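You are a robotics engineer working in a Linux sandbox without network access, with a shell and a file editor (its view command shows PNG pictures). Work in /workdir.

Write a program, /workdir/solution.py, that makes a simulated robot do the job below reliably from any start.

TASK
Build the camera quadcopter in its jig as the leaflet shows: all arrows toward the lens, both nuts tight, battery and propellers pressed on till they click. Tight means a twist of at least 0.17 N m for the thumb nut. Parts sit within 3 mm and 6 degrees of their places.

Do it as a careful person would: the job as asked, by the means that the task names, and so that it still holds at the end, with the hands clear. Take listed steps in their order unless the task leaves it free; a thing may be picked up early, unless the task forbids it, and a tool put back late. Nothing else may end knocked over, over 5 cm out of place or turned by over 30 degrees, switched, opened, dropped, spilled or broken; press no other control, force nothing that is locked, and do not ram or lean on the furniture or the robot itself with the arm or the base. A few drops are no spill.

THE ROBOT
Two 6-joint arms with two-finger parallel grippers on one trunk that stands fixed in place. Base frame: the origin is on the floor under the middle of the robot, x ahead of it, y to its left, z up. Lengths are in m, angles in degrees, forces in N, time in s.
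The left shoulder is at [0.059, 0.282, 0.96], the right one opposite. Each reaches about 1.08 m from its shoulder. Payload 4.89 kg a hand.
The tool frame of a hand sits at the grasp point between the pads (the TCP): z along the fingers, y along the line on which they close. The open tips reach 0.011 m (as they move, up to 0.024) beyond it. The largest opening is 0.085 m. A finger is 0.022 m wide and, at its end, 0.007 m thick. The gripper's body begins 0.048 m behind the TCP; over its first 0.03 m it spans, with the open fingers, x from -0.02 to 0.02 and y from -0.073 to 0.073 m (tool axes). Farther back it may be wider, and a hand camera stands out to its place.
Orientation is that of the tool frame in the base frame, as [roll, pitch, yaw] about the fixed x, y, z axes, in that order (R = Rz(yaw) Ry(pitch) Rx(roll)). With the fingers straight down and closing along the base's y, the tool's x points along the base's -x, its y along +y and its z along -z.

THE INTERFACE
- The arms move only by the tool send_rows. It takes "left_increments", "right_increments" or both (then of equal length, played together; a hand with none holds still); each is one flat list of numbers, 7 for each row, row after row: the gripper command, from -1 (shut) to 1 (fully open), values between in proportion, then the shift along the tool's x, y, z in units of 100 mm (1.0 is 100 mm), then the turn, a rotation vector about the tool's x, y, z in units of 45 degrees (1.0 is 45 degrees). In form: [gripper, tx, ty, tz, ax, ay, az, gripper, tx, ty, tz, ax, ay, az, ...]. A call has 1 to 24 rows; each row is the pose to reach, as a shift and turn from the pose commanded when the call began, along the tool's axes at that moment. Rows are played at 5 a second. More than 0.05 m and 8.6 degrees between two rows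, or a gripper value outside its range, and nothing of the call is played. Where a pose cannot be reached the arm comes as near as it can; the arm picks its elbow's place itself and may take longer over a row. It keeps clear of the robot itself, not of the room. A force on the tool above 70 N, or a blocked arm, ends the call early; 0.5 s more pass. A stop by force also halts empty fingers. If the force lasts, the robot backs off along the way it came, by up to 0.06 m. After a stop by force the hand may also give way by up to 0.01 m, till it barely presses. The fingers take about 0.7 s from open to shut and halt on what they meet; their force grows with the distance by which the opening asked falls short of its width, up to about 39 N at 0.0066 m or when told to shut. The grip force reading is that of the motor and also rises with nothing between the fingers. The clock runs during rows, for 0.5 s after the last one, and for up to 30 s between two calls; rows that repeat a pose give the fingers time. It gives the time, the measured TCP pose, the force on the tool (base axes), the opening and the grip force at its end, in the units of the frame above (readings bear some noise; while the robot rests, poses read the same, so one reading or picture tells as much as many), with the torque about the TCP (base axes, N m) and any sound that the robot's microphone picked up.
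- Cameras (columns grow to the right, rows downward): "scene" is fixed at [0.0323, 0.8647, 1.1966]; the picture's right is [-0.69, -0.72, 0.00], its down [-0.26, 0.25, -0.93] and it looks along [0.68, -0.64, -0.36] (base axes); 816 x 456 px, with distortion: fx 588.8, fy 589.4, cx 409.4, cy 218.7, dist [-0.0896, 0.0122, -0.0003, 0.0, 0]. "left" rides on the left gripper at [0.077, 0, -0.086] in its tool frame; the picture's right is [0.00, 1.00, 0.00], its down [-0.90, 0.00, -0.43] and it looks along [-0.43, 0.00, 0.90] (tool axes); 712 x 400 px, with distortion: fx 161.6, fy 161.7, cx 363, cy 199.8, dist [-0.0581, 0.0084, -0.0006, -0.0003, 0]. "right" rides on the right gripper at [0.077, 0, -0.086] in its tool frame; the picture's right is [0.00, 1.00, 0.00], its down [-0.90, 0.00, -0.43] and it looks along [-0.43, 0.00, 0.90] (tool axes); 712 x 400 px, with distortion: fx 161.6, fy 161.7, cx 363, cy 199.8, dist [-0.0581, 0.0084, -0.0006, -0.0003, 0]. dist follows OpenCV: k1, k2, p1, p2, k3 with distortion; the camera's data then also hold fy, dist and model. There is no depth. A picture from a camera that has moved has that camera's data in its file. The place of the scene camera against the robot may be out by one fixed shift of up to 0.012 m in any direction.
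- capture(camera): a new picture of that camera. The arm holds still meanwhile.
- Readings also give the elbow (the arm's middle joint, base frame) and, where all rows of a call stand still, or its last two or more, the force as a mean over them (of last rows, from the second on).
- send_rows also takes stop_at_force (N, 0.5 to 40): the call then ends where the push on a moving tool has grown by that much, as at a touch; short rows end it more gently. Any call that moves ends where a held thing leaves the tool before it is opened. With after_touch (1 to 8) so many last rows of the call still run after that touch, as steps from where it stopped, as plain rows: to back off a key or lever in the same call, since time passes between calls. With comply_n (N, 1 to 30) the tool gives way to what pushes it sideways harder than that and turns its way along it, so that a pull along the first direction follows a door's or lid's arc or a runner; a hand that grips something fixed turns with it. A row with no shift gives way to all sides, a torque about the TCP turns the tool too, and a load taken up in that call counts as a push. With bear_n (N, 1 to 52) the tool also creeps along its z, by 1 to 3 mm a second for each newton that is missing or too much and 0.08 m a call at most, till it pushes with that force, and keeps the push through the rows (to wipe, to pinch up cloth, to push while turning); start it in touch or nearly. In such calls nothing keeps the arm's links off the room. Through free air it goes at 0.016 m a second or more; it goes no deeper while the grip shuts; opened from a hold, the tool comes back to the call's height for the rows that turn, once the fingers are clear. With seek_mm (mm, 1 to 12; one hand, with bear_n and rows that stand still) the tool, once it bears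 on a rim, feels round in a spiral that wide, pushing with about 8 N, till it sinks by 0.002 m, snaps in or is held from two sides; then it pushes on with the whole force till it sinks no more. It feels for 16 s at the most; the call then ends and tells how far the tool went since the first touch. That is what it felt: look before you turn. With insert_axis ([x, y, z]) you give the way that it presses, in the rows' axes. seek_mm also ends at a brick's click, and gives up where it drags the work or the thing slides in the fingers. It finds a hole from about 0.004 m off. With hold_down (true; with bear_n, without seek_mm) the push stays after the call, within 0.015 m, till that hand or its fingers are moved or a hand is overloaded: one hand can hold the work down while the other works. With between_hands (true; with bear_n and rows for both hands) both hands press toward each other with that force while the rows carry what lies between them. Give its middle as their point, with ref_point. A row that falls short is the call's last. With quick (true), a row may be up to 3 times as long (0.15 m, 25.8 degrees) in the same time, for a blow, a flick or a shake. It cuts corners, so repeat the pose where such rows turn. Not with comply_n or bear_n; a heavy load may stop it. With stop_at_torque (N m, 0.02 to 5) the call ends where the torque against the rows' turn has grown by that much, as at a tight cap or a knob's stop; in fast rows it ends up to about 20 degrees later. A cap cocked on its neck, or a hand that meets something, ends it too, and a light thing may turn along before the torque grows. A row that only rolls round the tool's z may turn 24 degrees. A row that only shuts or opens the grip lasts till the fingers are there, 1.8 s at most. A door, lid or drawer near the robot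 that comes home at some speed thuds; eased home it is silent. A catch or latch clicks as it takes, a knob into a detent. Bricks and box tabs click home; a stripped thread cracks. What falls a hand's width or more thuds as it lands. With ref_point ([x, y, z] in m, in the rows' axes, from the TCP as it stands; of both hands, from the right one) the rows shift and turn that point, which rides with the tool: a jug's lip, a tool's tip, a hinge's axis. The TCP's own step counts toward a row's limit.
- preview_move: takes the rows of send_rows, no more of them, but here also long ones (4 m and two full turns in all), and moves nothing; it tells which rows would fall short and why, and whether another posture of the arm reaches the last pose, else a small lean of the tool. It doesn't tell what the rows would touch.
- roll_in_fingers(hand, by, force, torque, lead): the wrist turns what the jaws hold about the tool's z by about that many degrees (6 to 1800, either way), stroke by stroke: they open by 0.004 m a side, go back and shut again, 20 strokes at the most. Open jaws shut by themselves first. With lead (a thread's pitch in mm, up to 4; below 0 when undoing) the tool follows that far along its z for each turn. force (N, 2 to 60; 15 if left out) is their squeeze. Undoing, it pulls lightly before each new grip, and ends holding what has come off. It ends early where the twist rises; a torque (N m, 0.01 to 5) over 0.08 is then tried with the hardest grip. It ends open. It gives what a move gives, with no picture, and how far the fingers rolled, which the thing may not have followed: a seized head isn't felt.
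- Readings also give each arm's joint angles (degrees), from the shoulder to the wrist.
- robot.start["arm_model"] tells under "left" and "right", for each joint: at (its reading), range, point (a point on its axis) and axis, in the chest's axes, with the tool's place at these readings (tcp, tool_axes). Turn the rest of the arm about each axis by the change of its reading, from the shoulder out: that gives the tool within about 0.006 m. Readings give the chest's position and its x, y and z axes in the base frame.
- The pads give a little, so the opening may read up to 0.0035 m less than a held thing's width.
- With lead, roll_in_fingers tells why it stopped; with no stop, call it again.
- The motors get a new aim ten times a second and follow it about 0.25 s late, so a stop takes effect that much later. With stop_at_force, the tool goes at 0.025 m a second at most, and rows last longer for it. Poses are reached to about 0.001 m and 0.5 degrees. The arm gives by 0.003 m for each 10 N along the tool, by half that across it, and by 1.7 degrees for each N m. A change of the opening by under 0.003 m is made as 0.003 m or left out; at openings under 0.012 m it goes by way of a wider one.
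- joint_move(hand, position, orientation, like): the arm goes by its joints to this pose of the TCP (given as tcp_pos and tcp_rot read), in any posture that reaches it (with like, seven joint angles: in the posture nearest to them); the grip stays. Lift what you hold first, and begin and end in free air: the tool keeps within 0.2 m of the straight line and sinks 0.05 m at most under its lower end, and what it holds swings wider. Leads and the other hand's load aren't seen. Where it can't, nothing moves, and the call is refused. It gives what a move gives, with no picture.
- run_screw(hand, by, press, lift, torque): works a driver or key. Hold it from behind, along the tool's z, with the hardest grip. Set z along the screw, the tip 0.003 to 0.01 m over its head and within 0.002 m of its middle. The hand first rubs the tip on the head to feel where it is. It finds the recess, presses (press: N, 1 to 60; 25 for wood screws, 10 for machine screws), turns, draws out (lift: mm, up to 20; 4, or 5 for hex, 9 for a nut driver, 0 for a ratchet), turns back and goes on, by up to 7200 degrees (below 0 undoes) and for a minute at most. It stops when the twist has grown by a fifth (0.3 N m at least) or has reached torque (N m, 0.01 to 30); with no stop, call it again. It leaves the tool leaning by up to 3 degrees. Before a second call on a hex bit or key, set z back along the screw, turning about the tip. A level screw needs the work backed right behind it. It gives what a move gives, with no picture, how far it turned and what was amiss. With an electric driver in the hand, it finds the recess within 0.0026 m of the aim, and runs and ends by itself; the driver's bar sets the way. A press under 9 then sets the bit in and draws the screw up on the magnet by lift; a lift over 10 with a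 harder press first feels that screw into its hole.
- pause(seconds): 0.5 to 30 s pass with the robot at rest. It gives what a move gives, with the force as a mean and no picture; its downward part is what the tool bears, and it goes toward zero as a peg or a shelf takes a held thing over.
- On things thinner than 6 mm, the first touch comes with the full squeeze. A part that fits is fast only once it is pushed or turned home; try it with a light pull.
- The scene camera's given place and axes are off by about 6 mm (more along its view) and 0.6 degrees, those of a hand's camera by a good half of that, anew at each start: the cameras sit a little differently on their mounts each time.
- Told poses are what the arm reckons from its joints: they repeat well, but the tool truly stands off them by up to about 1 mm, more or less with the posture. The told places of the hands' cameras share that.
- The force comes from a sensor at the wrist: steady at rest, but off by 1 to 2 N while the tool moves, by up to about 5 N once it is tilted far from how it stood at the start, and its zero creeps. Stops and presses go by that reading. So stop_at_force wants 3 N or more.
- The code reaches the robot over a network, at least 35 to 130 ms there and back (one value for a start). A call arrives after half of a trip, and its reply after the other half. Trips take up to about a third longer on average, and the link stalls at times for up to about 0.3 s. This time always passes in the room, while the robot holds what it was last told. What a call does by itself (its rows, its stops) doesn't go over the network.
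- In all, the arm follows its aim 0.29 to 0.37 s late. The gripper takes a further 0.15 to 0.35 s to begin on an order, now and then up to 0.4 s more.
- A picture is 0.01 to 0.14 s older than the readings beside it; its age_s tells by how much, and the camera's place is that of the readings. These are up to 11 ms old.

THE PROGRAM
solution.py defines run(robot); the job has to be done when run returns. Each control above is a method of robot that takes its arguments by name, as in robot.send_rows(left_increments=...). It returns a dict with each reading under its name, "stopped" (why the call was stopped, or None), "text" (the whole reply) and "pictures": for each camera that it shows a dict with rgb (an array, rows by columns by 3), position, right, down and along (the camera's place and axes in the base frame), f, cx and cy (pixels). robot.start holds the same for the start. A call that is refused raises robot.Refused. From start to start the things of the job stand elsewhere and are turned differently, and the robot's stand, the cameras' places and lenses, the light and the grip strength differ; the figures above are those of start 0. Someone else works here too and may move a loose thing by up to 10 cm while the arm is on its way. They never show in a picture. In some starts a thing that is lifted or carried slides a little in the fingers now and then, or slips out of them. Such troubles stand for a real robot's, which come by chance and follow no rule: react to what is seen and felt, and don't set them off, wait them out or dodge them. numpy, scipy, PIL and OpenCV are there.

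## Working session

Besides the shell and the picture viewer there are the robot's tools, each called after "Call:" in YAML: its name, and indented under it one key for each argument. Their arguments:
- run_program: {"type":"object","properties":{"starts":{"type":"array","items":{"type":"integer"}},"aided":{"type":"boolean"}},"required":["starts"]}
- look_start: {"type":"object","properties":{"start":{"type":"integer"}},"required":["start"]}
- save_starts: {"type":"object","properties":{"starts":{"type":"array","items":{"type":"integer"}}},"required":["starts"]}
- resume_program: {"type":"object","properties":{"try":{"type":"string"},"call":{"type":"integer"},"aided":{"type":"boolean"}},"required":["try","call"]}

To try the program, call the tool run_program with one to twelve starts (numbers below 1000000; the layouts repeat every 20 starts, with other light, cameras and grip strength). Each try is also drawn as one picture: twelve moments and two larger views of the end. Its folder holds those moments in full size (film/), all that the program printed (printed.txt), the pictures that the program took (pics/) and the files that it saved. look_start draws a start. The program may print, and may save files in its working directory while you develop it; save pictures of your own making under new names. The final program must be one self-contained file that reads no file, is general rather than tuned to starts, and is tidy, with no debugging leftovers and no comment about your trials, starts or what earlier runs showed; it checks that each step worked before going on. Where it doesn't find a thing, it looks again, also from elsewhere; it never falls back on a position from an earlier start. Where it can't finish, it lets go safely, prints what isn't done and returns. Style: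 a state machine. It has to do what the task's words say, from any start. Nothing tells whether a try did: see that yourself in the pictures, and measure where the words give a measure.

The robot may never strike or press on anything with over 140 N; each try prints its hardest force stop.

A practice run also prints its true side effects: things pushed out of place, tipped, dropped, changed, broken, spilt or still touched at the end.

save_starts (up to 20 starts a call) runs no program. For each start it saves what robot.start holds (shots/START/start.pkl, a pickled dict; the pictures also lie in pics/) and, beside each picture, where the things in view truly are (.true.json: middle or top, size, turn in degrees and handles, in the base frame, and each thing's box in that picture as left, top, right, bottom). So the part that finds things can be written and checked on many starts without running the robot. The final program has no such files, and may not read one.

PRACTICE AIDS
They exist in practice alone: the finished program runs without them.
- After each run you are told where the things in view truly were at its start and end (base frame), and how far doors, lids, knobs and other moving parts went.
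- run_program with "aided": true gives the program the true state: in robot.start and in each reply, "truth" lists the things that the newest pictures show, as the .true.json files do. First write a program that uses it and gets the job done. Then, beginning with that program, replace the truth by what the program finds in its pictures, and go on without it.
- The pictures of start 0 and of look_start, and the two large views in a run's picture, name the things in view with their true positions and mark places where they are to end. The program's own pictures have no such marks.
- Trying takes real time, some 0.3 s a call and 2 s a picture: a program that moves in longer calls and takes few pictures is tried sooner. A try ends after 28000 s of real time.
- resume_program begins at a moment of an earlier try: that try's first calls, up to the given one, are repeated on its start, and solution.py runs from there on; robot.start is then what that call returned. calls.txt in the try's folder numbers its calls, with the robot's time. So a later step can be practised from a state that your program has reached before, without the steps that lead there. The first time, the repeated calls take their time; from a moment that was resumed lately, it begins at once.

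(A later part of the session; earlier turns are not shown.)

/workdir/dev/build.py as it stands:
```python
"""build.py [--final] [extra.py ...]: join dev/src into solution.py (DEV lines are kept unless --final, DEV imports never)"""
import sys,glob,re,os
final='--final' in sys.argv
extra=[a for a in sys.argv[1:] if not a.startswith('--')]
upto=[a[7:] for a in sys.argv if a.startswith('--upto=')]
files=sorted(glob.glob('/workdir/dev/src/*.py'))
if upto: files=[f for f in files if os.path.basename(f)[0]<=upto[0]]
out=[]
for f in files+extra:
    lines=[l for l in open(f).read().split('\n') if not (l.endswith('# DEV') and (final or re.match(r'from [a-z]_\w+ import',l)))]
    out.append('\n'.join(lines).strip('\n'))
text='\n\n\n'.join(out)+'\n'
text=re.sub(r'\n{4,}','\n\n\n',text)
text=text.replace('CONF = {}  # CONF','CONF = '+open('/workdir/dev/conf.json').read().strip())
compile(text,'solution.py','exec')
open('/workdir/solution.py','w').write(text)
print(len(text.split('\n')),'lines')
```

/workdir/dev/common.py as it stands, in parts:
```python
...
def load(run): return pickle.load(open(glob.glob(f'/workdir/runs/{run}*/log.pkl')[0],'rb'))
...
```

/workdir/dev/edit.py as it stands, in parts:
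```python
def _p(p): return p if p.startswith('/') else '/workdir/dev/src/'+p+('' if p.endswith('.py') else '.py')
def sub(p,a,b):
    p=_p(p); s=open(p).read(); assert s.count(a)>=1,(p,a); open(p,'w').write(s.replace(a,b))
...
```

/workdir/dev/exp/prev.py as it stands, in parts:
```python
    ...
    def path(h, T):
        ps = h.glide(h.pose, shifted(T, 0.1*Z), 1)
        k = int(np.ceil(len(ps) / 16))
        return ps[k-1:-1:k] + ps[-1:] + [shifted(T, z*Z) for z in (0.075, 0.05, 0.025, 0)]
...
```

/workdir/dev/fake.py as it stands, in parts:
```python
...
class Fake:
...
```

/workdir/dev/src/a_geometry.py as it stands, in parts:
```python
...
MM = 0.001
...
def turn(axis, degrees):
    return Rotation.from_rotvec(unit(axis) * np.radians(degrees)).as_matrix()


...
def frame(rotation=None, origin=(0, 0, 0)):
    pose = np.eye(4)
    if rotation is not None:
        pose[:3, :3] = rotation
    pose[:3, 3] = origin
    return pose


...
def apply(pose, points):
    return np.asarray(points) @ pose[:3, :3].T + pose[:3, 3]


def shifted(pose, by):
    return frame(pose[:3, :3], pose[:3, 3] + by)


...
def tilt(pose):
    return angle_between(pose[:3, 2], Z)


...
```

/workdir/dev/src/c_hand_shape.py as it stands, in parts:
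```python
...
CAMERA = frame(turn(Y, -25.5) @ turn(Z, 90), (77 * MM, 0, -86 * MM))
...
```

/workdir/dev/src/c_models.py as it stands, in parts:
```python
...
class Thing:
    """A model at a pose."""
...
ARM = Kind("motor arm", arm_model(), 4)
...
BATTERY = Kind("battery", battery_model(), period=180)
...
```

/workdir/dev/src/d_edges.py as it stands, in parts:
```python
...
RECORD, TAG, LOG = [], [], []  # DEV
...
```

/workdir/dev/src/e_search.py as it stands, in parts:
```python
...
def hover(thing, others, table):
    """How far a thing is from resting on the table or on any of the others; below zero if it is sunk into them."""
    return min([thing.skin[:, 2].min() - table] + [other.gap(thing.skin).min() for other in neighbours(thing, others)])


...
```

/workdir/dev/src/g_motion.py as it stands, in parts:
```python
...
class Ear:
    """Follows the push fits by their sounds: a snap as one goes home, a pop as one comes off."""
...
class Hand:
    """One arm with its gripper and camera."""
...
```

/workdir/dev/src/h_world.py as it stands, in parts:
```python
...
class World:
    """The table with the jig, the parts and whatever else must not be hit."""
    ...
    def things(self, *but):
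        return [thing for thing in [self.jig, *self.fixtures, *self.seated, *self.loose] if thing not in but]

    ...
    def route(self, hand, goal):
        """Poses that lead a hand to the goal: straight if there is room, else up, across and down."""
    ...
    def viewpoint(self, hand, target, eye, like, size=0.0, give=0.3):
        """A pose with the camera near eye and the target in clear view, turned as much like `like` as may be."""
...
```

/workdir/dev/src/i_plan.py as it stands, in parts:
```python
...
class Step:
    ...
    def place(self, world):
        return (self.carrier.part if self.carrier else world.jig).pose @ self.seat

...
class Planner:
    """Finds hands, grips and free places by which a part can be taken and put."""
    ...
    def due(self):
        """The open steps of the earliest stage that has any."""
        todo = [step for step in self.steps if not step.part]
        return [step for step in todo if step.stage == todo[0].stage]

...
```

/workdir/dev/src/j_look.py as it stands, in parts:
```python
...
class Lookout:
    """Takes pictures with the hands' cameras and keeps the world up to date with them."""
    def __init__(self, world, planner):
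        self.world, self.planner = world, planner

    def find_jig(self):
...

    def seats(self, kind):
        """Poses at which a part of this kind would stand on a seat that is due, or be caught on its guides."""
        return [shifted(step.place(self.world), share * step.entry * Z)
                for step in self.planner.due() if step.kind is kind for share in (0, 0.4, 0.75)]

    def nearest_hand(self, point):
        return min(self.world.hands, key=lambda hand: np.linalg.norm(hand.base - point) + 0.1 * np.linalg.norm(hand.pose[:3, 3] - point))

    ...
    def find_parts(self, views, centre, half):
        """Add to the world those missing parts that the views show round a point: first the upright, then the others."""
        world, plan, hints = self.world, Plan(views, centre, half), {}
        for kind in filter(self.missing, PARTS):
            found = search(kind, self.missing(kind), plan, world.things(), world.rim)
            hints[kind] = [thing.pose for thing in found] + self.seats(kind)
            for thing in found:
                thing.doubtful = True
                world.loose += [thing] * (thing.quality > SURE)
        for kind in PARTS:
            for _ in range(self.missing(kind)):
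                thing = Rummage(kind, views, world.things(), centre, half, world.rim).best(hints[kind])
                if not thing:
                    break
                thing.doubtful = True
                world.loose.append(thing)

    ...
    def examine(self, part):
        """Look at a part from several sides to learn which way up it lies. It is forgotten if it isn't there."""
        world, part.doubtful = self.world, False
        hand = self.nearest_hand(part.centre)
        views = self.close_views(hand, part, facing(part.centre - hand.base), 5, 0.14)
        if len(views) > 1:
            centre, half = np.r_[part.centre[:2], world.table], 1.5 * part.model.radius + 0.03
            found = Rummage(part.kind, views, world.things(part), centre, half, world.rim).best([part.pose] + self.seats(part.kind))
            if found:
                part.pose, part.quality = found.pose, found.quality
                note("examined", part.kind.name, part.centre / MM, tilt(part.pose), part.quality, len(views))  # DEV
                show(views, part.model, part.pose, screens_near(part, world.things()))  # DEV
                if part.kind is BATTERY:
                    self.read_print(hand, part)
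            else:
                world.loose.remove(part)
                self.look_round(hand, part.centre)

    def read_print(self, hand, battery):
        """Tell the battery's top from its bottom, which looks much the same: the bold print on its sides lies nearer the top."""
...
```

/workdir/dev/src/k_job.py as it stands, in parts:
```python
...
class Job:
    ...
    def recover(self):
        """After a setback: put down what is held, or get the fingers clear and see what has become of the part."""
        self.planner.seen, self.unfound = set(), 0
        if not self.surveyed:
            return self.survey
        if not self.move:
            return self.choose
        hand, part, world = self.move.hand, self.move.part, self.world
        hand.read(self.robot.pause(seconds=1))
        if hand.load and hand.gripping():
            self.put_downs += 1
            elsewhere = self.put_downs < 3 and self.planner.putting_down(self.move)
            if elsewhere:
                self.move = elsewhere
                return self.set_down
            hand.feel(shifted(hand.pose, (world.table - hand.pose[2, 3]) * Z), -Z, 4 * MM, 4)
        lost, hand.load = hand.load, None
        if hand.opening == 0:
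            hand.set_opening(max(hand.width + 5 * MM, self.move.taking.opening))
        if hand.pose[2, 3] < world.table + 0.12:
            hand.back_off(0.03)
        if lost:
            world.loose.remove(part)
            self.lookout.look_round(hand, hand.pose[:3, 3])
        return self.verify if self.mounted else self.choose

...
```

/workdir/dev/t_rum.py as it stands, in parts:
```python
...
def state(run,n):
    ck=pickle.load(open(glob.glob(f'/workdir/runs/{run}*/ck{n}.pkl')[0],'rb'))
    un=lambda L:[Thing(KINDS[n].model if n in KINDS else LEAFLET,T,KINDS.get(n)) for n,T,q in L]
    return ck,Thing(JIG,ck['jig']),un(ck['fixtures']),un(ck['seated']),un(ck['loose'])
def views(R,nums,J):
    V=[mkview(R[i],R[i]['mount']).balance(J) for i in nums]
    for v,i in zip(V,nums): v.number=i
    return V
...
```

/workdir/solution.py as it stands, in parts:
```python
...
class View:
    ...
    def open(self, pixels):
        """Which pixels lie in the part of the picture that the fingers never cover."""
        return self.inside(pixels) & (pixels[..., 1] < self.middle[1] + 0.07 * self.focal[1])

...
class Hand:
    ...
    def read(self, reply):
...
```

```bash
cd /workdir; export OMP_NUM_THREADS=1; cat > /tmp/e1.py <<'E'
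import sys; sys.path[:0]=['/workdir/dev']
from edit import *
sub('j_look.py','''        self.world, self.planner = world, planner
''','''        self.world, self.planner, self.landings = world, planner, {}
''')
sub('j_look.py','''    def seats(self, kind):
        """Poses at which a part of this kind would stand on a seat that is due, or be caught on its guides."""
        return [shifted(step.place(self.world), share * step.entry * Z)
                for step in self.planner.due() if step.kind is kind for share in (0, 0.4, 0.75)]
''','''    def hints(self, kind):
        """Poses at which a part of this kind may well lie: under its last fall, on a seat that is due, or caught on its guides."""
        return self.landings.get(kind, []) + [shifted(step.place(self.world), share * step.entry * Z)
                                              for step in self.planner.due() if step.kind is kind for share in (0, 0.4, 0.75)]

    def follow_fall(self, part, pose):
        """Forget where a part lay that has fallen from this pose, and note where it would land if it fell straight."""
        world, part.pose = self.world, pose
        world.loose.remove(part)
        while (gap := hover(part, world.things(), world.table)) > MM:
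            part.pose = shifted(part.pose, -min(gap, 0.02) * Z)
        self.landings[part.kind] = [shifted(part.pose, np.array([x, y, -3]) * MM) for x in (-7, 0, 7) for y in (-7, 0, 7)]
''')
sub('j_look.py','for thing in found] + self.seats(kind)','for thing in found] + self.hints(kind)')
sub('j_look.py','[part.pose] + self.seats(part.kind))','[part.pose] + self.hints(part.kind))')
sub('k_job.py','''        lost, hand.load = hand.load, None
''','''        lost, hand.load = hand.load, None
        if lost:
            self.lookout.follow_fall(part, hand.pose @ hand.hold)
''')
sub('k_job.py','''        if lost:
            world.loose.remove(part)
            self.lookout.look_round''','''        if lost:
            self.lookout.look_round''')
E
cat dev/edit.py; python /tmp/e1.py; grep -n "seats(" -r dev/src dev/*.py dev/exp; cat dev/src/i_plan.py
```

```text
def _p(p): return p if p.startswith('/') else '/workdir/dev/src/'+p+('' if p.endswith('.py') else '.py')
def sub(p,a,b):
    p=_p(p); s=open(p).read(); assert s.count(a)>=1,(p,a); open(p,'w').write(s.replace(a,b))
def between(p,a,b,new):
    p=_p(p); s=open(p).read(); i=s.index(a); j=s.index(b,i+1) if b else len(s); open(p,'w').write(s[:i]+new+s[j:])
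dev/final_1145.py:1977:    def seats(self, kind):
dev/final_1145.py:2003:            hints[kind] = [thing.pose for thing in found] + self.seats(kind)
dev/final_1145.py:2029:            found = Rummage(part.kind, views, world.things(part), centre, half, world.rim).best([part.pose] + self.seats(part.kind))
from h_world import *  # DEV


# ---------------------------------------------------------------- how each part is held, and where it goes

class Grip:
    """A way to hold a part: how the tool is turned in the part's frame, and where the fingertips end (mm)."""

    def __init__(self, rotation, tip, width, cost, pitch=0):
        self.tool = frame(rotation, tip * MM - tip_reach(width * MM) * rotation[:, 2])
        self.width, self.pitch, self.cost = width * MM, pitch, cost
        self.down = -Z


def grip_from_above(spot, width, yaw, pitch, cost, aside=0.0):
    """A grip whose pads reach down to a spot (mm), turned by yaw and pitched about their line."""
    rotation = turn(Z, yaw) @ DOWN @ turn(Y, pitch)
    rising = rotation[:, 0] * np.sign(rotation[2, 0])
    tip = np.array(spot) + aside * rotation[:, 0] + rising * (6, 6, 11.2)
    return Grip(rotation, tip, width, cost + abs(pitch) / 12, abs(pitch))


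def grips(spots, width, yaws, cost=0.0, pitches=(0, 12, 24, 36), aside=0.0):
    """Grips at each of the spots, the earlier spots preferred."""
    return [grip_from_above(spot, width, yaw, pitch, cost + 0.25 * rank, aside) for rank, spot in enumerate(spots)
            for yaw in yaws for pitch in sorted({sign * p for p in pitches for sign in (-1, 1)})]


ONE, ACROSS, SQUARE, ROUND = (0,), (0, 180), (0, 90, 180, 270), range(0, 360, 20)
BOARD_GRIPS = grips([(0, 0, 1.5), (0, 0, 3.5)], 40.2, ACROSS) + grips([(0, 0, 1.5), (0, 0, 3.5)], 40.2, (90, 270), 0.5)
HUB_GRIPS = grips([(0, 0, 1.5), (0, 0, 3.5), (0, 0, 5.5)], 14, ONE) + grips([(0, 0, 8.8)], 14, (0, 45, 90, 135), 4, (0, 20))
GRIPS = {ARM: grips([(x, 0, low) for low in (1.5, 3.5) for x in (47, 42, 80, 30, 68)], 15.8, ACROSS)
              + grips([(MOTOR, 0, 14)], 29.4, ROUND, 4),
         CLAMP: grips([(x, 0, low) for x in (3, -3, 15, -15, 28, -28) for low in (-3, -1, 0.6)], 56.2, ACROSS)
                + grips([(66, 0, 4)], 26.6, SQUARE, 4),
         SPEED: BOARD_GRIPS, FLIGHT: BOARD_GRIPS, GREEN: HUB_GRIPS, ORANGE: HUB_GRIPS,
         LENS: grips([(0, 0, 10), (0, 0, 13)], 19.6, ACROSS),
         SLEEVE: [grip for aside, cost in ((-4, 0), (4, 0), (0, 3)) for grip in grips([(0, 0, 11)], 12.7, ONE, cost, aside=aside)],
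         DECK: grips([(0, 0, -2.5), (0, 0, 0.5), (6, 0, 0.5), (-6, 0, 0.5), (0, 0, 3)], 36.6, ACROSS),
         NUT: grips([(0, 0, 8.5), (0, 0, 5)], 24.6, ONE, pitches=(0, 3, 12, 24, 36)),
         BATTERY: grips([(0, 0, 10), (8, 0, 10), (-8, 0, 10)], 29.6, ONE) + grips([(0, 0, 10)], 56.4, (90,), 4)}


def presses(top):
    """Ways to press on a part's top: the fingertips, a little apart, leave room for a shaft."""
    return [grip_from_above((0, 0, top), 8, 0, pitch, 0, 5 * np.sign(pitch)) for pitch in (0, 12, -12, 24, -24, 36, -36)]


PRESSES = {BATTERY: presses(22.3), GREEN: presses(13), ORANGE: presses(13)}
DRAGS = [grip_from_above((0, 0, 0), 0, yaw, pitch, 0, 3 * np.sign(pitch)) for yaw in range(0, 360, 30) for pitch in (0, 15, -15, 30, -30)]

# The faces by which a part can be pinched from any side, the better ones first: the spot between them, their axis, the width.
BOARD_FACES = [(offset * along + 4.6 * Z, axis, 40.2) for offset in (0, -11, 11) for along, axis in ((X, Y), (Y, X))]
HUB_FACES = [((0, 0, 6.5), Y, 14), ((0, 0, 10.7), X, 14), ((0, 4.5, 6.5), Z, 13), ((0, -4.5, 6.5), Z, 13),
             ((0, 0, 2.3), Y, 14), ((0, 0, 0.6), X, 14), ((25, 0, 5), Y, 15.8), ((25, 0, 5), Z, 4.5), ((43, 0, 5), Z, 2)]
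FACES = {ARM: [((80, 0, 5), Y, 15.8), ((MOTOR, 0, 19), Y, 29.4), ((MOTOR, 0, 19), X, 29.4), ((75, 0, 5), Z, 10.3),
               ((40, 0, 5), Z, 10.3), ((40, 0, 5), Y, 15.8)],
         CLAMP: [((x, 0, 1.5), Y, 56.2) for x in (3, -42, 66)] + [((-28, y, 1.5), Z, 3) for y in (-21, 21)],
         DECK: [((x, 0, 1.6), Y, 36.4) for x in (0, -44, 60)] + [((-40, y, 1.6), Z, 3.2) for y in (-11, 11)],
         SPEED: BOARD_FACES, FLIGHT: BOARD_FACES, GREEN: HUB_FACES, ORANGE: HUB_FACES,
         LENS: [((0, 0, 11), Y, 19.6), ((5.2, 0, 13.7), X, 29.9), ((0, 0, 11), Z, 22)],
         SLEEVE: [((0, 0, 13), Y, 12.7), ((0, 0, 20), Y, 12.7), ((0, 0, 13.15), Z, 26.3)],
         NUT: [((0, 0, 9), Y, 24.6), ((0, 0, 7), Z, 14)],
         BATTERY: [((x, 0, 11), Y, 29.6) for x in (0, -14, 14)] + [((0, 0, 11), X, 56.4), ((0, 0, 11.3), Z, 22.7), ((14, 0, 11.3), Z, 22.7)]}

# Directions that may point down, in the tool frame, when a part is let go; and errors that the outcome has to bear.
LEANS = np.array([(pitch, roll) for pitch in range(-70, 71, 5) for roll in (0, -25, 25, -50, 50)])
SPILLS = np.array([turn(Y, pitch) @ turn(X, roll) @ Z for pitch, roll in LEANS])
WOBBLES = np.array([np.eye(3)] + [turn(axis, 8) for axis in (X, -X, Y, -Y)])


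@functools.lru_cache(maxsize=None)
def pinches(kind):
    """Grips from all round, each with the way down at which letting go leaves the part nearest to upright."""
    model, found = kind.model, []
    for (rank, (spot, axis, width)), sign, angle, depth, aside in itertools.product(
            enumerate(FACES[kind]), (1, -1), range(0, 360, 15), (1.5, 4, 8), (0, -6, 6, -9.5, 9.5)):
        rotation = align(Y, sign * axis) @ turn(Y, angle)
        grip = Grip(rotation, spot + rotation @ (aside, 0, depth), width, 3 / depth + (aside / 8) ** 2 + max(0, rank - 3))
        shapes = [hand_shape(round(width + spare)) for spare in (2.6, 9)]
        if min(shape.nearest(apply(inverse(grip.tool), model.skin), MM) for shape in shapes) < 0.4 * MM:
            continue
        downs = SPILLS @ rotation.T
        hand = apply(grip.tool, np.vstack([shapes[0].vertices, WRIST.vertices]))
        room = (downs @ model.vertices.T).max(1) - (downs @ hand.T).max(1)
        rests = model.settled(SPILLS @ WOBBLES @ rotation.T)
        askew = np.degrees(np.arccos(np.clip(-rests[..., 2], -1, 1))).max(0)
        fall = np.maximum(0, model.stature(downs) - model.stature(rests[0])) / MM
        costs = 4 * (askew > 5) + askew / 15 + 0.9 * np.sqrt(fall) + (LEANS / (45, 25)) ** 2 @ (1, 1) + np.where(room > MM, 0, np.inf)
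        if costs.min() < np.inf:
            grip.down, grip.cost = downs[costs.argmin()], grip.cost + costs.min()
            found.append(grip)
    return found


class Step:
    """One part to be fitted, and its seat in the jig.

    It meets its guides at `entry` over the seat, may come to rest at `rest` over it, and is felt down to `sink` below it (mm).
    It rides on the part of the step `carrier`, if not on the jig; the parts of the steps that it `covers` lie open till then.
    """

    def __init__(self, stage, kind, seat, entry, rest=1.6, sink=3.0, yaw=0.0, turns=None, pitch=36, carrier=None, covers=()):
        self.stage, self.kind, self.pitch = stage, kind, pitch
        self.entry, self.rest, self.sink = entry * MM, rest * MM, sink * MM
        self.seat, self.turns = frame(turn(Z, yaw), np.array(seat) * MM), turns or kind.spins
        self.carrier, self.covers, self.part = carrier, covers, None

    def place(self, world):
        return (self.carrier.part if self.carrier else world.jig).pose @ self.seat

    def holds(self, pose, seat):
        """Whether a part at this pose sits on the seat, if not yet fast."""
        off = difference(pose @ frame(origin=self.kind.model.centre), seat @ frame(origin=self.kind.model.centre))
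        twist = np.degrees(abs(off[5])) if self.kind.period and not self.carrier else 0
        return np.linalg.norm(off[:2]) < 3 * MM and -6 * MM < off[2] < self.rest + 2 * MM and max(tilt(pose), twist) < 7


def leaflet_steps():
    arms = [Step(1, ARM, (0, 0, 18), 9.5, yaw=np.degrees(np.arctan2(j, i))) for i, j in CORNERS]
    camera = Step(4, LENS, (66, 0, 31.5), 8.2, sink=0.3)
    return [*arms,
            Step(2, CLAMP, (0, 0, 28.4), 43.6, covers=arms),
            Step(3, SPEED, (0, 0, 31.5), 21),
            camera,
            Step(5, FLIGHT, (0, 0, 40.8), 12),
            *[Step(6, SLEEVE, (STUD * side, 0, 31.5), 40.5, rest=4.5) for side in (-1, 1)],
            Step(7, DECK, (0, 0, 57.8), 14.2, covers=[camera]),
            *[Step(8, NUT, (STUD * side, 0, 61), 11, rest=6.5, pitch=3) for side in (-1, 1)],
            Step(9, BATTERY, (0, 0, 61), 8, rest=6.8),
            *[Step(10, ORANGE if i == j else GREEN, (MOTOR, 0, 29.5), 14.5, rest=3.5, turns=range(0, 360, 30), carrier=arm)
              for (i, j), arm in zip(CORNERS, arms)]]


# ---------------------------------------------------------------- choosing what to do next

ASKEW = 25    # degrees of tilt from which a part may be mistaken, or may topple
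STEEP = 55    # degrees of tilt from which a part has to be stood up before it can be fitted
APPROACH = 26 * MM    # the last stretch to a part, which the fingers go along their length


class Access:
    """A hand with a grip on a part at some pose: what it costs, how wide the fingers may open, what is in the way."""

    def __init__(self, hand, grip, pose, cost):
        self.hand, self.grip, self.pose, self.cost = hand, grip, pose, cost
        self.tool = pose @ grip.tool
        self.opening, self.blockers = None, None


class Move:
    """A part's way from where it lies to a step's seat or, with no step, to a free place on the table."""

    def __init__(self, part, cost, taking, leaving, step=None):
        self.part, self.cost, self.taking, self.leaving, self.step = part, cost, taking, leaving, step
        self.hand = taking.hand


class Planner:
    """Finds hands, grips and free places by which a part can be taken and put."""

    BLOCKED, DETOUR, FRESH, BALKED = 8, 4, 2, 2.5    # costs: a thing in the way, a stop on the way, a new look, a grip that failed

    def __init__(self, world):
        self.world, self.steps = world, leaflet_steps()
        self.seen = set()     # the parts measured from near by since the last move, each with the hand that did so
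        self.misfit = None    # a part that lies on its seat, but has to be put on anew
        self.shunned = []     # places that seemed free, but where a part could not be put down
        self.balked = []      # poses of the tool at which a part could not be taken

    def due(self):
        """The open steps of the earliest stage that has any."""
        todo = [step for step in self.steps if not step.part]
        return [step for step in todo if step.stage == todo[0].stage]

    def reachable(self, grip_list, poses, rise=0.03, hands=None, approach=0.0):
        """Every hand and grip that reaches one of the (pose, cost) pairs, from above and from behind too; the cheapest first."""
        options, pairs = [], list(itertools.product(poses, grip_list))
        tools = np.array([pose @ grip.tool for (pose, _), grip in pairs])
        lean = np.degrees(np.arccos(np.clip(-tools[:, 2, 2], -1, 1)))
        for hand in hands or self.world.hands:
            slack, roll = hand.posture(tools)
            for nearby in (frame(origin=rise * Z) @ tools, tools @ frame(origin=-approach * Z)):
                slack = np.minimum(slack, hand.posture(nearby)[0])
            strain = lean / 30 + np.maximum(0, 1 - slack / 0.05) + np.maximum(0, abs(roll) - 120) / 60 + abs(roll) / 1000
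            options += [Access(hand, pairs[i][1], pairs[i][0][0], pairs[i][0][1] + strain[i])
                        for i in np.flatnonzero((slack > 3 * MM) & (lean < 73))]
        return sorted(options, key=lambda access: access.cost)

    def check(self, access, part, margins):
        """Whether the fingers have room, if need be once loose things are cleared away; completes the access."""
        if access.blockers is None:
            world, tool, width = self.world, access.tool, access.grip.width
            access.blockers, shut, best = [], access.hand.bodies(tool, width), np.inf
            standing, within = world.things(part, *world.loose), 0.15 + 0.35 * np.hypot(*tool[:2, 2])
            if world.leeway(shut) < 0.2 * MM or world.room(shut[:1], world.cloud(standing, tool[:3, 3], 0.04), MM) < 0.4 * MM:
                access.cost = np.inf
                return False
            fixed = world.cloud(standing, tool[:3, 3], within + 0.1)
            loose = {thing: world.cloud([thing], tool[:3, 3], within) for thing in world.loose if thing is not part}
            for rank, margin in enumerate(margins):
                bodies = shut[:1] + access.hand.bodies(tool, width + 2 * margin)
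                rooms = {thing: world.room(bodies, cloud, 3 * MM) for thing, cloud in loose.items() if len(cloud)}
                blockers = [thing for thing, room in rooms.items() if room < 0.6 * MM]
                room = min([world.room(bodies, fixed, 3 * MM)] + [rooms[thing] for thing in rooms if thing not in blockers])
                cost = 0.4 * rank + 0.3 * (3 - room / MM) + self.BLOCKED * len(blockers)
                if room > 0.4 * MM and cost < best and world.leeway(bodies) > 0:
                    best, access.opening, access.blockers = cost, width + 2 * margin, blockers
                if best < 0.4 * (rank + 1):
                    break
            access.cost += best
        return access.cost < np.inf

    def in_the_way(self, part, pose, rise):
        """The loose things that a part would meet on its way straight up from a pose."""
        bodies = [(part.model, shifted(pose, lift * Z)) for lift in np.arange(rise, 0.045, 0.003)]
        return [thing for thing in self.world.loose if thing is not part
                and self.world.room(bodies, self.world.cloud([thing]), 2 * MM) < 1.5 * MM]

    def takings(self, part, pose=None, grip_list=None):
        poses = [((part.pose if pose is None else pose) @ twin, 0) for twin in part.kind.twins]
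        accesses = self.reachable(grip_list or GRIPS[part.kind], poses, approach=APPROACH)
        for access in accesses:
            access.cost += self.FRESH * ((part, access.hand) not in self.seen)
            access.cost += self.BALKED * sum(np.abs((access.tool - tool) * [4, 4, 4, 80]).max() < 1 for tool in self.balked)
        return sorted(accesses, key=lambda access: access.cost)

    def can_take(self, access, part):
        return self.check(access, part, (5 * MM, 3.5 * MM, 2.2 * MM))

    def can_leave(self, access, part):
        return self.check(access, part, (3 * MM, 1.8 * MM))

    def seatings(self, step):
        seat = step.place(self.world)
        poses = [(seat @ frame(turn(Z, yaw)), 0.02 * abs(wrap(2 * yaw)) * bool(step.carrier)) for yaw in step.turns]
        return self.reachable([grip for grip in GRIPS[step.kind] if grip.pitch <= step.pitch], poses, step.entry + 6 * MM)

    def cheapest(self, accesses, usable, part, limit=np.inf):
        """The access that costs least once its room is counted, if any is usable below the limit."""
        best = None
        for access in accesses:
            if access.cost < limit - 0.3 and usable(access, part) and access.cost < limit:
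                best, limit = access, access.cost
        return best

    def best_move(self, part, takings, leavings, step=None):
        """The cheapest way, if any, to take a part and leave it again with one hand and grip."""
        best, limit, groups = None, np.inf, {}
        for side, accesses in enumerate((takings, leavings)):
            for access in accesses:
                groups.setdefault((access.hand, access.grip), ([], []))[side].append(access)
        pairs = [(grip.cost + ends[0][0].cost + ends[1][0].cost, grip, *ends)
                 for (_, grip), ends in groups.items() if all(ends)]
        for least, grip, takings, leavings in sorted(pairs, key=lambda pair: pair[0]):
            if least > limit - 0.3:
                break
            taking = self.cheapest(takings, self.can_take, part, limit - grip.cost)
            leaving = taking and self.cheapest(leavings, self.can_leave, part, limit - grip.cost - taking.cost)
            if leaving:
                limit = grip.cost + taking.cost + leaving.cost
                best = Move(part, limit, taking, leaving, step)
        return best

    def free_places(self, part, down=-Z):
        """(pose, cost) pairs at which a part could stand on the bare table with this direction of its own pointing down."""
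        world, step, places = self.world, 5 * MM, []
        grid = plan_grid(world.jig.pose[:3, 3], (0.45, 0.7), step)

        def cells(points):
            return tuple(np.clip(np.rint((points[..., k] - grid[0, 0, k]) / step), 0, grid.shape[1 - k] - 1).astype(int)
                         for k in (1, 0))

        bare = inset(world.rim, grid) > 0.015
        bare[cells(world.cloud(world.things(part)))] = False
        room, spots = ndimage.distance_transform_edt(bare) * step, grid[::4, ::4].reshape(-1, 3)
        detour = sum(np.linalg.norm((spots - end)[:, :2], axis=1) for end in (part.centre, world.jig.pose[:3, 3]))
        strain = np.maximum(0, np.mean([np.linalg.norm((spots - hand.base)[:, :2], axis=1) for hand in world.hands], 0) - 0.66)
        strain += sum(0.5 * (np.linalg.norm((spots - place)[:, :2], axis=1) < 0.1) for place in self.shunned)
        for yaw in range(0, 360, 30):
            pose = lying(part.model, turn(Z, yaw) @ align(down, -Z))
            least = room[cells(spots[:, None] + apply(pose, part.model.skin[::7]))].min(1)
            costs = 2 * detour + 12 * strain + 60 * np.maximum(0, 0.045 - least)
            good = np.flatnonzero(least > 0.019)
            places += [(shifted(pose, spots[i]), costs[i]) for i in good[np.argsort(costs[good])][:150:3]]
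        return sorted(places, key=lambda place: place[1])

    def relay(self, part, takings, onward=None):
        """A move to a free place; with onward (accesses to a seat), one from which the part can go on to that seat."""
        best, tries = None, 0
        for pose, cost in self.free_places(part) if self.cheapest(takings, self.can_take, part) else ():
            if best and (tries > 12 or cost > best.cost):
                break
            move = self.best_move(part, takings, self.reachable(GRIPS[part.kind], [(pose, cost)]))
            if move and onward:
                sequel = self.best_move(part, self.takings(part, pose), onward)
                move.cost += sequel.cost - self.FRESH if sequel else np.inf
            tries += bool(best)
            if move and move.cost < (best.cost if best else np.inf):
                best = move
        return best

    def leaving_for(self, part, taking):
        """The best access by which a part, once taken so, can be left on a free place."""
        leavings = self.reachable([taking.grip], self.free_places(part, taking.grip.down), hands=[taking.hand])
        return self.cheapest(leavings, self.can_leave, part, self.BLOCKED + 4)

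    def putting_down(self, move):
        """A move that takes the part now held to a free place instead, and to another one if it was bound for one."""
        self.shunned += [] if move.step else [move.leaving.tool[:3, 3]]
        leaving = self.leaving_for(move.part, move.taking)
        return leaving and not leaving.blockers and Move(move.part, leaving.cost, move.taking, leaving)

    def turning(self, part):
        """A move that leaves a part on a free place, as near upright as one grip can turn it."""
        takings = self.takings(part, grip_list=pinches(part.kind))
        for taking in takings:
            taking.cost += taking.grip.cost
        takings.sort(key=lambda taking: taking.cost)
        for _ in range(12):
            taking = self.cheapest(takings, self.can_take, part)
            leaving = taking and self.leaving_for(part, taking)
            if leaving or not taking:
                return leaving and Move(part, taking.cost + leaving.cost, taking, leaving)
            takings = [other for other in takings if other.hand is not taking.hand
                       or angle_between(other.grip.tool[:3, 2], taking.grip.tool[:3, 2]) > 5 or other.grip.down @ taking.grip.down < 0.99]
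        return None

    def ways_out(self, part):
        """Level shifts that would bring a part into the open without running it into anything, the best first."""
        world, ways = self.world, []
        cloud = world.cloud(world.things(part), part.centre, part.model.radius + 0.08)
        cloud = cloud[cloud[:, 2] > part.skin[:, 2].min() + 2 * MM]
        for yaw in range(0, 360, 15):
            shifts = np.outer(np.arange(0, 0.06, 0.004), turn(Z, yaw) @ X)
            rooms = np.array([world.room([(part.model, shifted(part.pose, shift))], cloud, 0.02) for shift in shifts])
            passable = np.logical_and.accumulate((rooms > min(rooms[0], 0) - MM) & (inset(world.rim, part.centre + shifts) > 0.02))
            gains = (rooms - rooms[0] - 0.1 * np.linalg.norm(shifts, axis=1)) * passable
            ways += [(gains.max(), shifts[gains.argmax()])] * int(gains.max() > 2 * MM)
        return [shift for _, shift in sorted(ways, key=lambda way: -way[0])]

    def dragging(self, part):
        """A move that draws a part into the open, with the shut fingertips on its top."""
        def clear_way(access, part):
            stations = [Access(access.hand, access.grip, shifted(access.pose, share * shift - MM * Z), 0) for share in np.linspace(0, 1, 9)]
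            return all(access.hand.reaches(station.tool) and self.check(station, part, [MM]) and not station.blockers for station in stations)

        for shift in self.ways_out(part)[:8]:
            offsets, way = (part.skin - part.centre)[:, :2], unit(shift[:2])
            spots = [share * (offsets @ way).max() * way for share in (0, 0.4, 0.75)]
            tops = [part.skin[(part.skin[:, 2] - 1.5 * np.linalg.norm(offsets - spot, axis=1)).argmax()] for spot in spots]
            taking = self.cheapest(self.reachable(DRAGS, [(frame(origin=top), rank) for rank, top in enumerate(tops)]), clear_way, part)
            if taking:
                leaving = Access(taking.hand, taking.grip, shifted(part.pose, shift), 0)
                taking.opening, taking.blockers, leaving.blockers = 0.0, [], []
                return Move(part, taking.cost, taking, leaving)
        return None

    def clearing(self, part):
        """A move that gets a part out of the way."""
        return tilt(part.pose) < STEEP and self.relay(part, self.takings(part)) or self.turning(part) or self.dragging(part)

    def shut_in(self, move):
        """The loose things that could hardly be got at any more once a part is on its seat."""
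        if not move.step:
            return []
        outline = cKDTree(apply(move.leaving.pose, move.part.model.skin)[:, :2])
        return [thing for thing in self.world.loose if thing is not move.part
                and (outline.query(thing.centre[:2])[0] < 0.035 or outline.query(thing.skin[:, :2])[0].min() < 5 * MM)]

    def unhindered(self, move, waiting=()):
        """The move itself or, if loose things hinder it, a move that clears one of them away."""
        if not move:
            return None
        part, blockers = move.part, move.taking.blockers + move.leaving.blockers
        nuisances = self.in_the_way(part, part.pose, 4 * MM) + self.in_the_way(part, move.leaving.pose, 0) + self.shut_in(move)
        for thing in blockers + nuisances:
            clearing = thing not in waiting and self.unhindered(self.clearing(thing), (*waiting, part))
            if clearing:
                return clearing
        return None if blockers else move

    def staying(self, step):
        """A move of no length, if a loose part has come to lie on a step's seat."""
        for part in (part for part in self.world.loose if part.kind is step.kind and part is not self.misfit):
            seatings = self.seatings(step) if self.world.on_jig(part) else []
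            near = [access for access in seatings if step.holds(part.pose, access.pose)]
            leaving = self.cheapest(near, self.can_leave, part)
            if leaving:
                return Move(part, 0, leaving, leaving, step)
        return None

    def next_move(self):
        """The move that does most for one of the steps that are due, if there is one."""
        return next(filter(None, itertools.chain(map(self.staying, self.due()), map(self.move_for, self.due()))), None)

    def move_for(self, step):
        """The move that brings a step nearest to being done, if there is one."""
        world, seatings = self.world, self.seatings(step)
        strays = [thing for thing in world.loose if world.on_jig(thing)]
        for stray in strays:
            move = (stray.kind is not step.kind or tilt(stray.pose) > ASKEW) and self.unhindered(self.clearing(stray))
            if move:
                return move
        parts = [part for part in world.loose if part.kind is step.kind]
        takings = {part: self.takings(part) for part in parts if tilt(part.pose) < STEEP}
        moves = list(filter(None, (self.best_move(part, takings[part], seatings, step) for part in takings)))
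        if min((move.cost for move in moves), default=np.inf) > self.FRESH + self.DETOUR + 2:
            for move in filter(None, (self.relay(part, takings[part], seatings) for part in takings)):
                move.cost += self.DETOUR
                moves.append(move)
        moves.sort(key=lambda move: (move.part not in strays, move.cost))
        moves = itertools.chain(moves, map(self.turning, parts), map(self.dragging, parts))
        return next(filter(None, map(self.unhindered, moves)), None)
```

```bash
cd /workdir; export OMP_NUM_THREADS=1; cat /tmp/v7.py | head -30; sed -n 1,200p dev/t_plan.py | head -50
```

```text
import sys; sys.path[:0]=['/workdir/dev']
from t_rum import *
import re
def measures(b,V,known):
    screens=screens_near(b,known); out=[]
    for view,side in itertools.product(V,(-1,1)):
        lines=apply(b.pose,np.array([[(x,14.6*side,z) for x in range(-22,23)] for z in (18,15.5,7.2,4.7)])*MM)
        f=side*unit(view.eye-apply(b.pose,np.array([0,14.6*side,11.3])*MM))@b.pose[:3,1]
        px=view.project(lines)
        shown=~view.hidden(lines.reshape(-1,3),screens).reshape(4,-1).any(0)&view.inside(px).all(0)
        if f>.25 and shown.sum()>10:
            L=np.log(sample(view.smooth,px)[:,shown,:2].mean(2)/SHADES+6)
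            D=np.abs(L[:,4:]+L[:,:-4]-2*L[:,2:-2]); u,l=np.median(D[:2]),np.median(D[2:]); out.append('%.2f:%.2f/%.2f'%(f,u,l))
    return out
for run in sys.argv[1:]:
    R=load(run); cks=sorted(int(re.findall(r'ck(\d+)',f)[0]) for f in glob.glob(f'/workdir/runs/{run}*/ck*.pkl'))
    S=[state(run,n) for n in cks]
    groups=[(t,list(g)) for t,g in itertools.groupby(range(len(R)),lambda i:tuple(R[i]['tag']))]
    # survey views
    ck,jig,fx,se,lo=S[0]; b=next(t for t in lo if t.kind is BATTERY); V=views(R,groups[0][1],jig.pose)
    print(run,'survey',measures(b,best_views(V,b.centre,6),[jig]+fx+se+lo))
    for tag,g in groups:
        if tag[0]=='examine' and tag[1]=='battery':
            V=views(R,g,jig.pose); eye=np.mean([v.eye for v in V],0)
            c=[]
            for s in S:
                for t in s[4]:
                    if t.kind is BATTERY and np.linalg.norm((t.centre-eye)[:2])<.08 and not any(np.allclose(t.pose,u.pose,atol=.05) and np.linalg.norm(t.centre-u.centre)<.005 for u in c):
                        c.append(t); print('  ',g[0],t.centre,round(tilt(t.pose)),measures(t,V,[s[1]]+s[2]+s[3]+s[4]))
"""offline planner test on the detected layouts"""
import sys; sys.path[:0]=['/workdir/dev']
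from common import *
from i_plan import *
from fake import Fake
K={k.name:k for k in TRAYS+PARTS}
def mkworld(l):
    r=Fake(l,[]); w=World([Hand(r,s,Ear()) for s in('left','right')])
    F=pickle.load(open(f'/workdir/dev/found/{l}.pkl','rb'))
    w.jig=Thing(JIG,F[0][1]); w.fixtures=[Thing(LEAFLET,F[1][1])]+[Thing(K[n].model,T,K[n]) for n,T,q in F[2:5]]
    w.loose=[Thing(K[n].model,T,K[n]) for n,T,q in F[5:]]
    w.rim=ConvexHull(np.array([apply(w.jig.pose,(x,y,0))[:2] for x in(-.3,.24) for y in(-.58,.58)])).equations
    w.wall=w.jig.pose[0,3]+.49
    return w
if __name__=='__main__':
  for l in map(int,sys.argv[1:]):
    w=mkworld(l); P=Planner(w); txt=''; t=time.time(); worst=0
    for st in P.steps:
        for k in range(8):
            t1=time.time(); m=P.move_for(st); worst=max(worst,time.time()-t1)
            if not m:
                txt+=f' {st.kind.name[:3]}:NONE'; p=next((p for p in w.loose if p.kind is st.kind),None) or Thing(st.kind.model,np.eye(4),st.kind)
                if p in w.loose: w.loose.remove(p)
                p.pose=w.jig.pose@st.seat if not st.carrier else st.carrier.part.pose@st.seat; st.part=p; w.seated.append(p); break
            pitch=f'p{m.taking.grip.pitch}' if m.taking.grip.pitch else ''
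            t0=tilt(m.part.pose); m.part.pose=m.leaving.pose
            if not m.step:
                R=m.leaving.pose[:3,:3]; R=align(R@m.part.model.settled(-R[2]),-Z)@R
                m.part.pose=shifted(lying(m.part.model,R),np.r_[m.part.centre[:2],w.table])
                if t0>25 or tilt(m.leaving.pose)>1: pitch=f'T{t0:.0f}>{tilt(m.leaving.pose):.0f}>{tilt(R):.0f}'
            if m.step:
                if pitch or m.cost>6: txt+=f' {st.kind.name[:3]}:{m.cost-2:.0f}{pitch}'
                w.loose.remove(m.part); w.seated.append(m.part); st.part=m.part; break
            txt+=f' [{m.part.kind.name[:3]}{pitch}]'
    print(l,f'{time.time()-t:.0f}s/{worst:.0f}',txt,flush=True)
```

```bash
cd /workdir; export OMP_NUM_THREADS=1; cat > /tmp/v10.py <<'E'
import sys; sys.path[:0]=['/workdir/dev']
from t_rum import *
from k_job import *
from fake import Fake
import a_geometry
def world_of(run,n):
    ck,jig,fx,se,lo=state(run,n); r=Fake(0,[]); w=World([Hand(r,s,Ear()) for s in('left','right')])
    w.jig,w.fixtures,w.seated,w.loose,w.rim,w.wall=jig,fx,se,lo,ck['rim'],ck['wall']; P=Planner(w)
    for s,i in zip(P.steps,ck['steps']): s.part=None if i is None else se[i]
    return w,P,Lookout(w,P)
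run='044_start211'; R=load(run); w,P,L=world_of(run,1187)
b=next(t for t in w.loose if t.kind is BATTERY); print(b.centre,tilt(b.pose))
hand=L.nearest_hand(b.centre)
def obs(hand,target,eye,like,size=0,give=.3):
    tool=w.viewpoint(hand,target,eye,like,size,give)
    print('view',tool is not None and ((tool@CAMERA)[:3,3]-eye).round(3), tool is not None and bool(w.route(hand,tool)))
    i=min(range(len(R)-60,len(R)),key=lambda i:np.linalg.norm((R[i]['tool']@CAMERA)[:3,3]-eye))
    return views(R,[i],w.jig.pose)
w.observe=obs; L.read_print(hand,b); print(tilt(b.pose),LOG[-3:])
w,P,L=world_of('044_start206',219); a=Thing(ARM.model,np.eye(4),ARM); w.loose.append(a)
pose=frame(turn(Z,-45)); pose[:3,3]=np.array([.726,.032,.804])-apply(pose,np.array([80,0,5])*MM)
L.follow_fall(a,pose); print(len(L.hints(ARM)),a.centre)
R=load('044_start206'); n=len(w.loose); L.find_parts(views(R,range(78,82),w.jig.pose),w.jig.pose[:3,3],.17); print([(t.kind.name,t.centre,t.quality,tilt(t.pose)) for t in w.loose[n:]])
E
python /tmp/v10.py; python dev/t_plan.py 3 & python dev/t_plan.py 12; wait
```

```text
[0.617 0.225 0.751] 2.405763859136635e-05
view [0.    0.    0.015] True
view [0.   0.   0.08] True
2.405763859136635e-05 ['print -1 45 0.02 0.02', 'print 1 45 0.02 0.02']
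18 [0.719 0.039 0.779]
[('motor arm', array([0.719, 0.041, 0.779]), 0.4902530568146862, 12.886154593896704)]
3 2s/1 
12 8s/6  mot:4 [greT96>40>0]
```

```bash
cd /workdir; cp -r dev/src dev/src_bak_1950; echo '{"stop":99,"p":0.25,"seed":1}' > dev/conf.json; python dev/build.py dev/exp/harness.py dev/exp/stress.py; python -c "import ast;ast.parse(open('solution.py').read())"; df -h /workdir | tail -1; du -sh runs
```

```text
2796 lines
/dev/vda        252G   29G   53G  35% /
27G	runs
```

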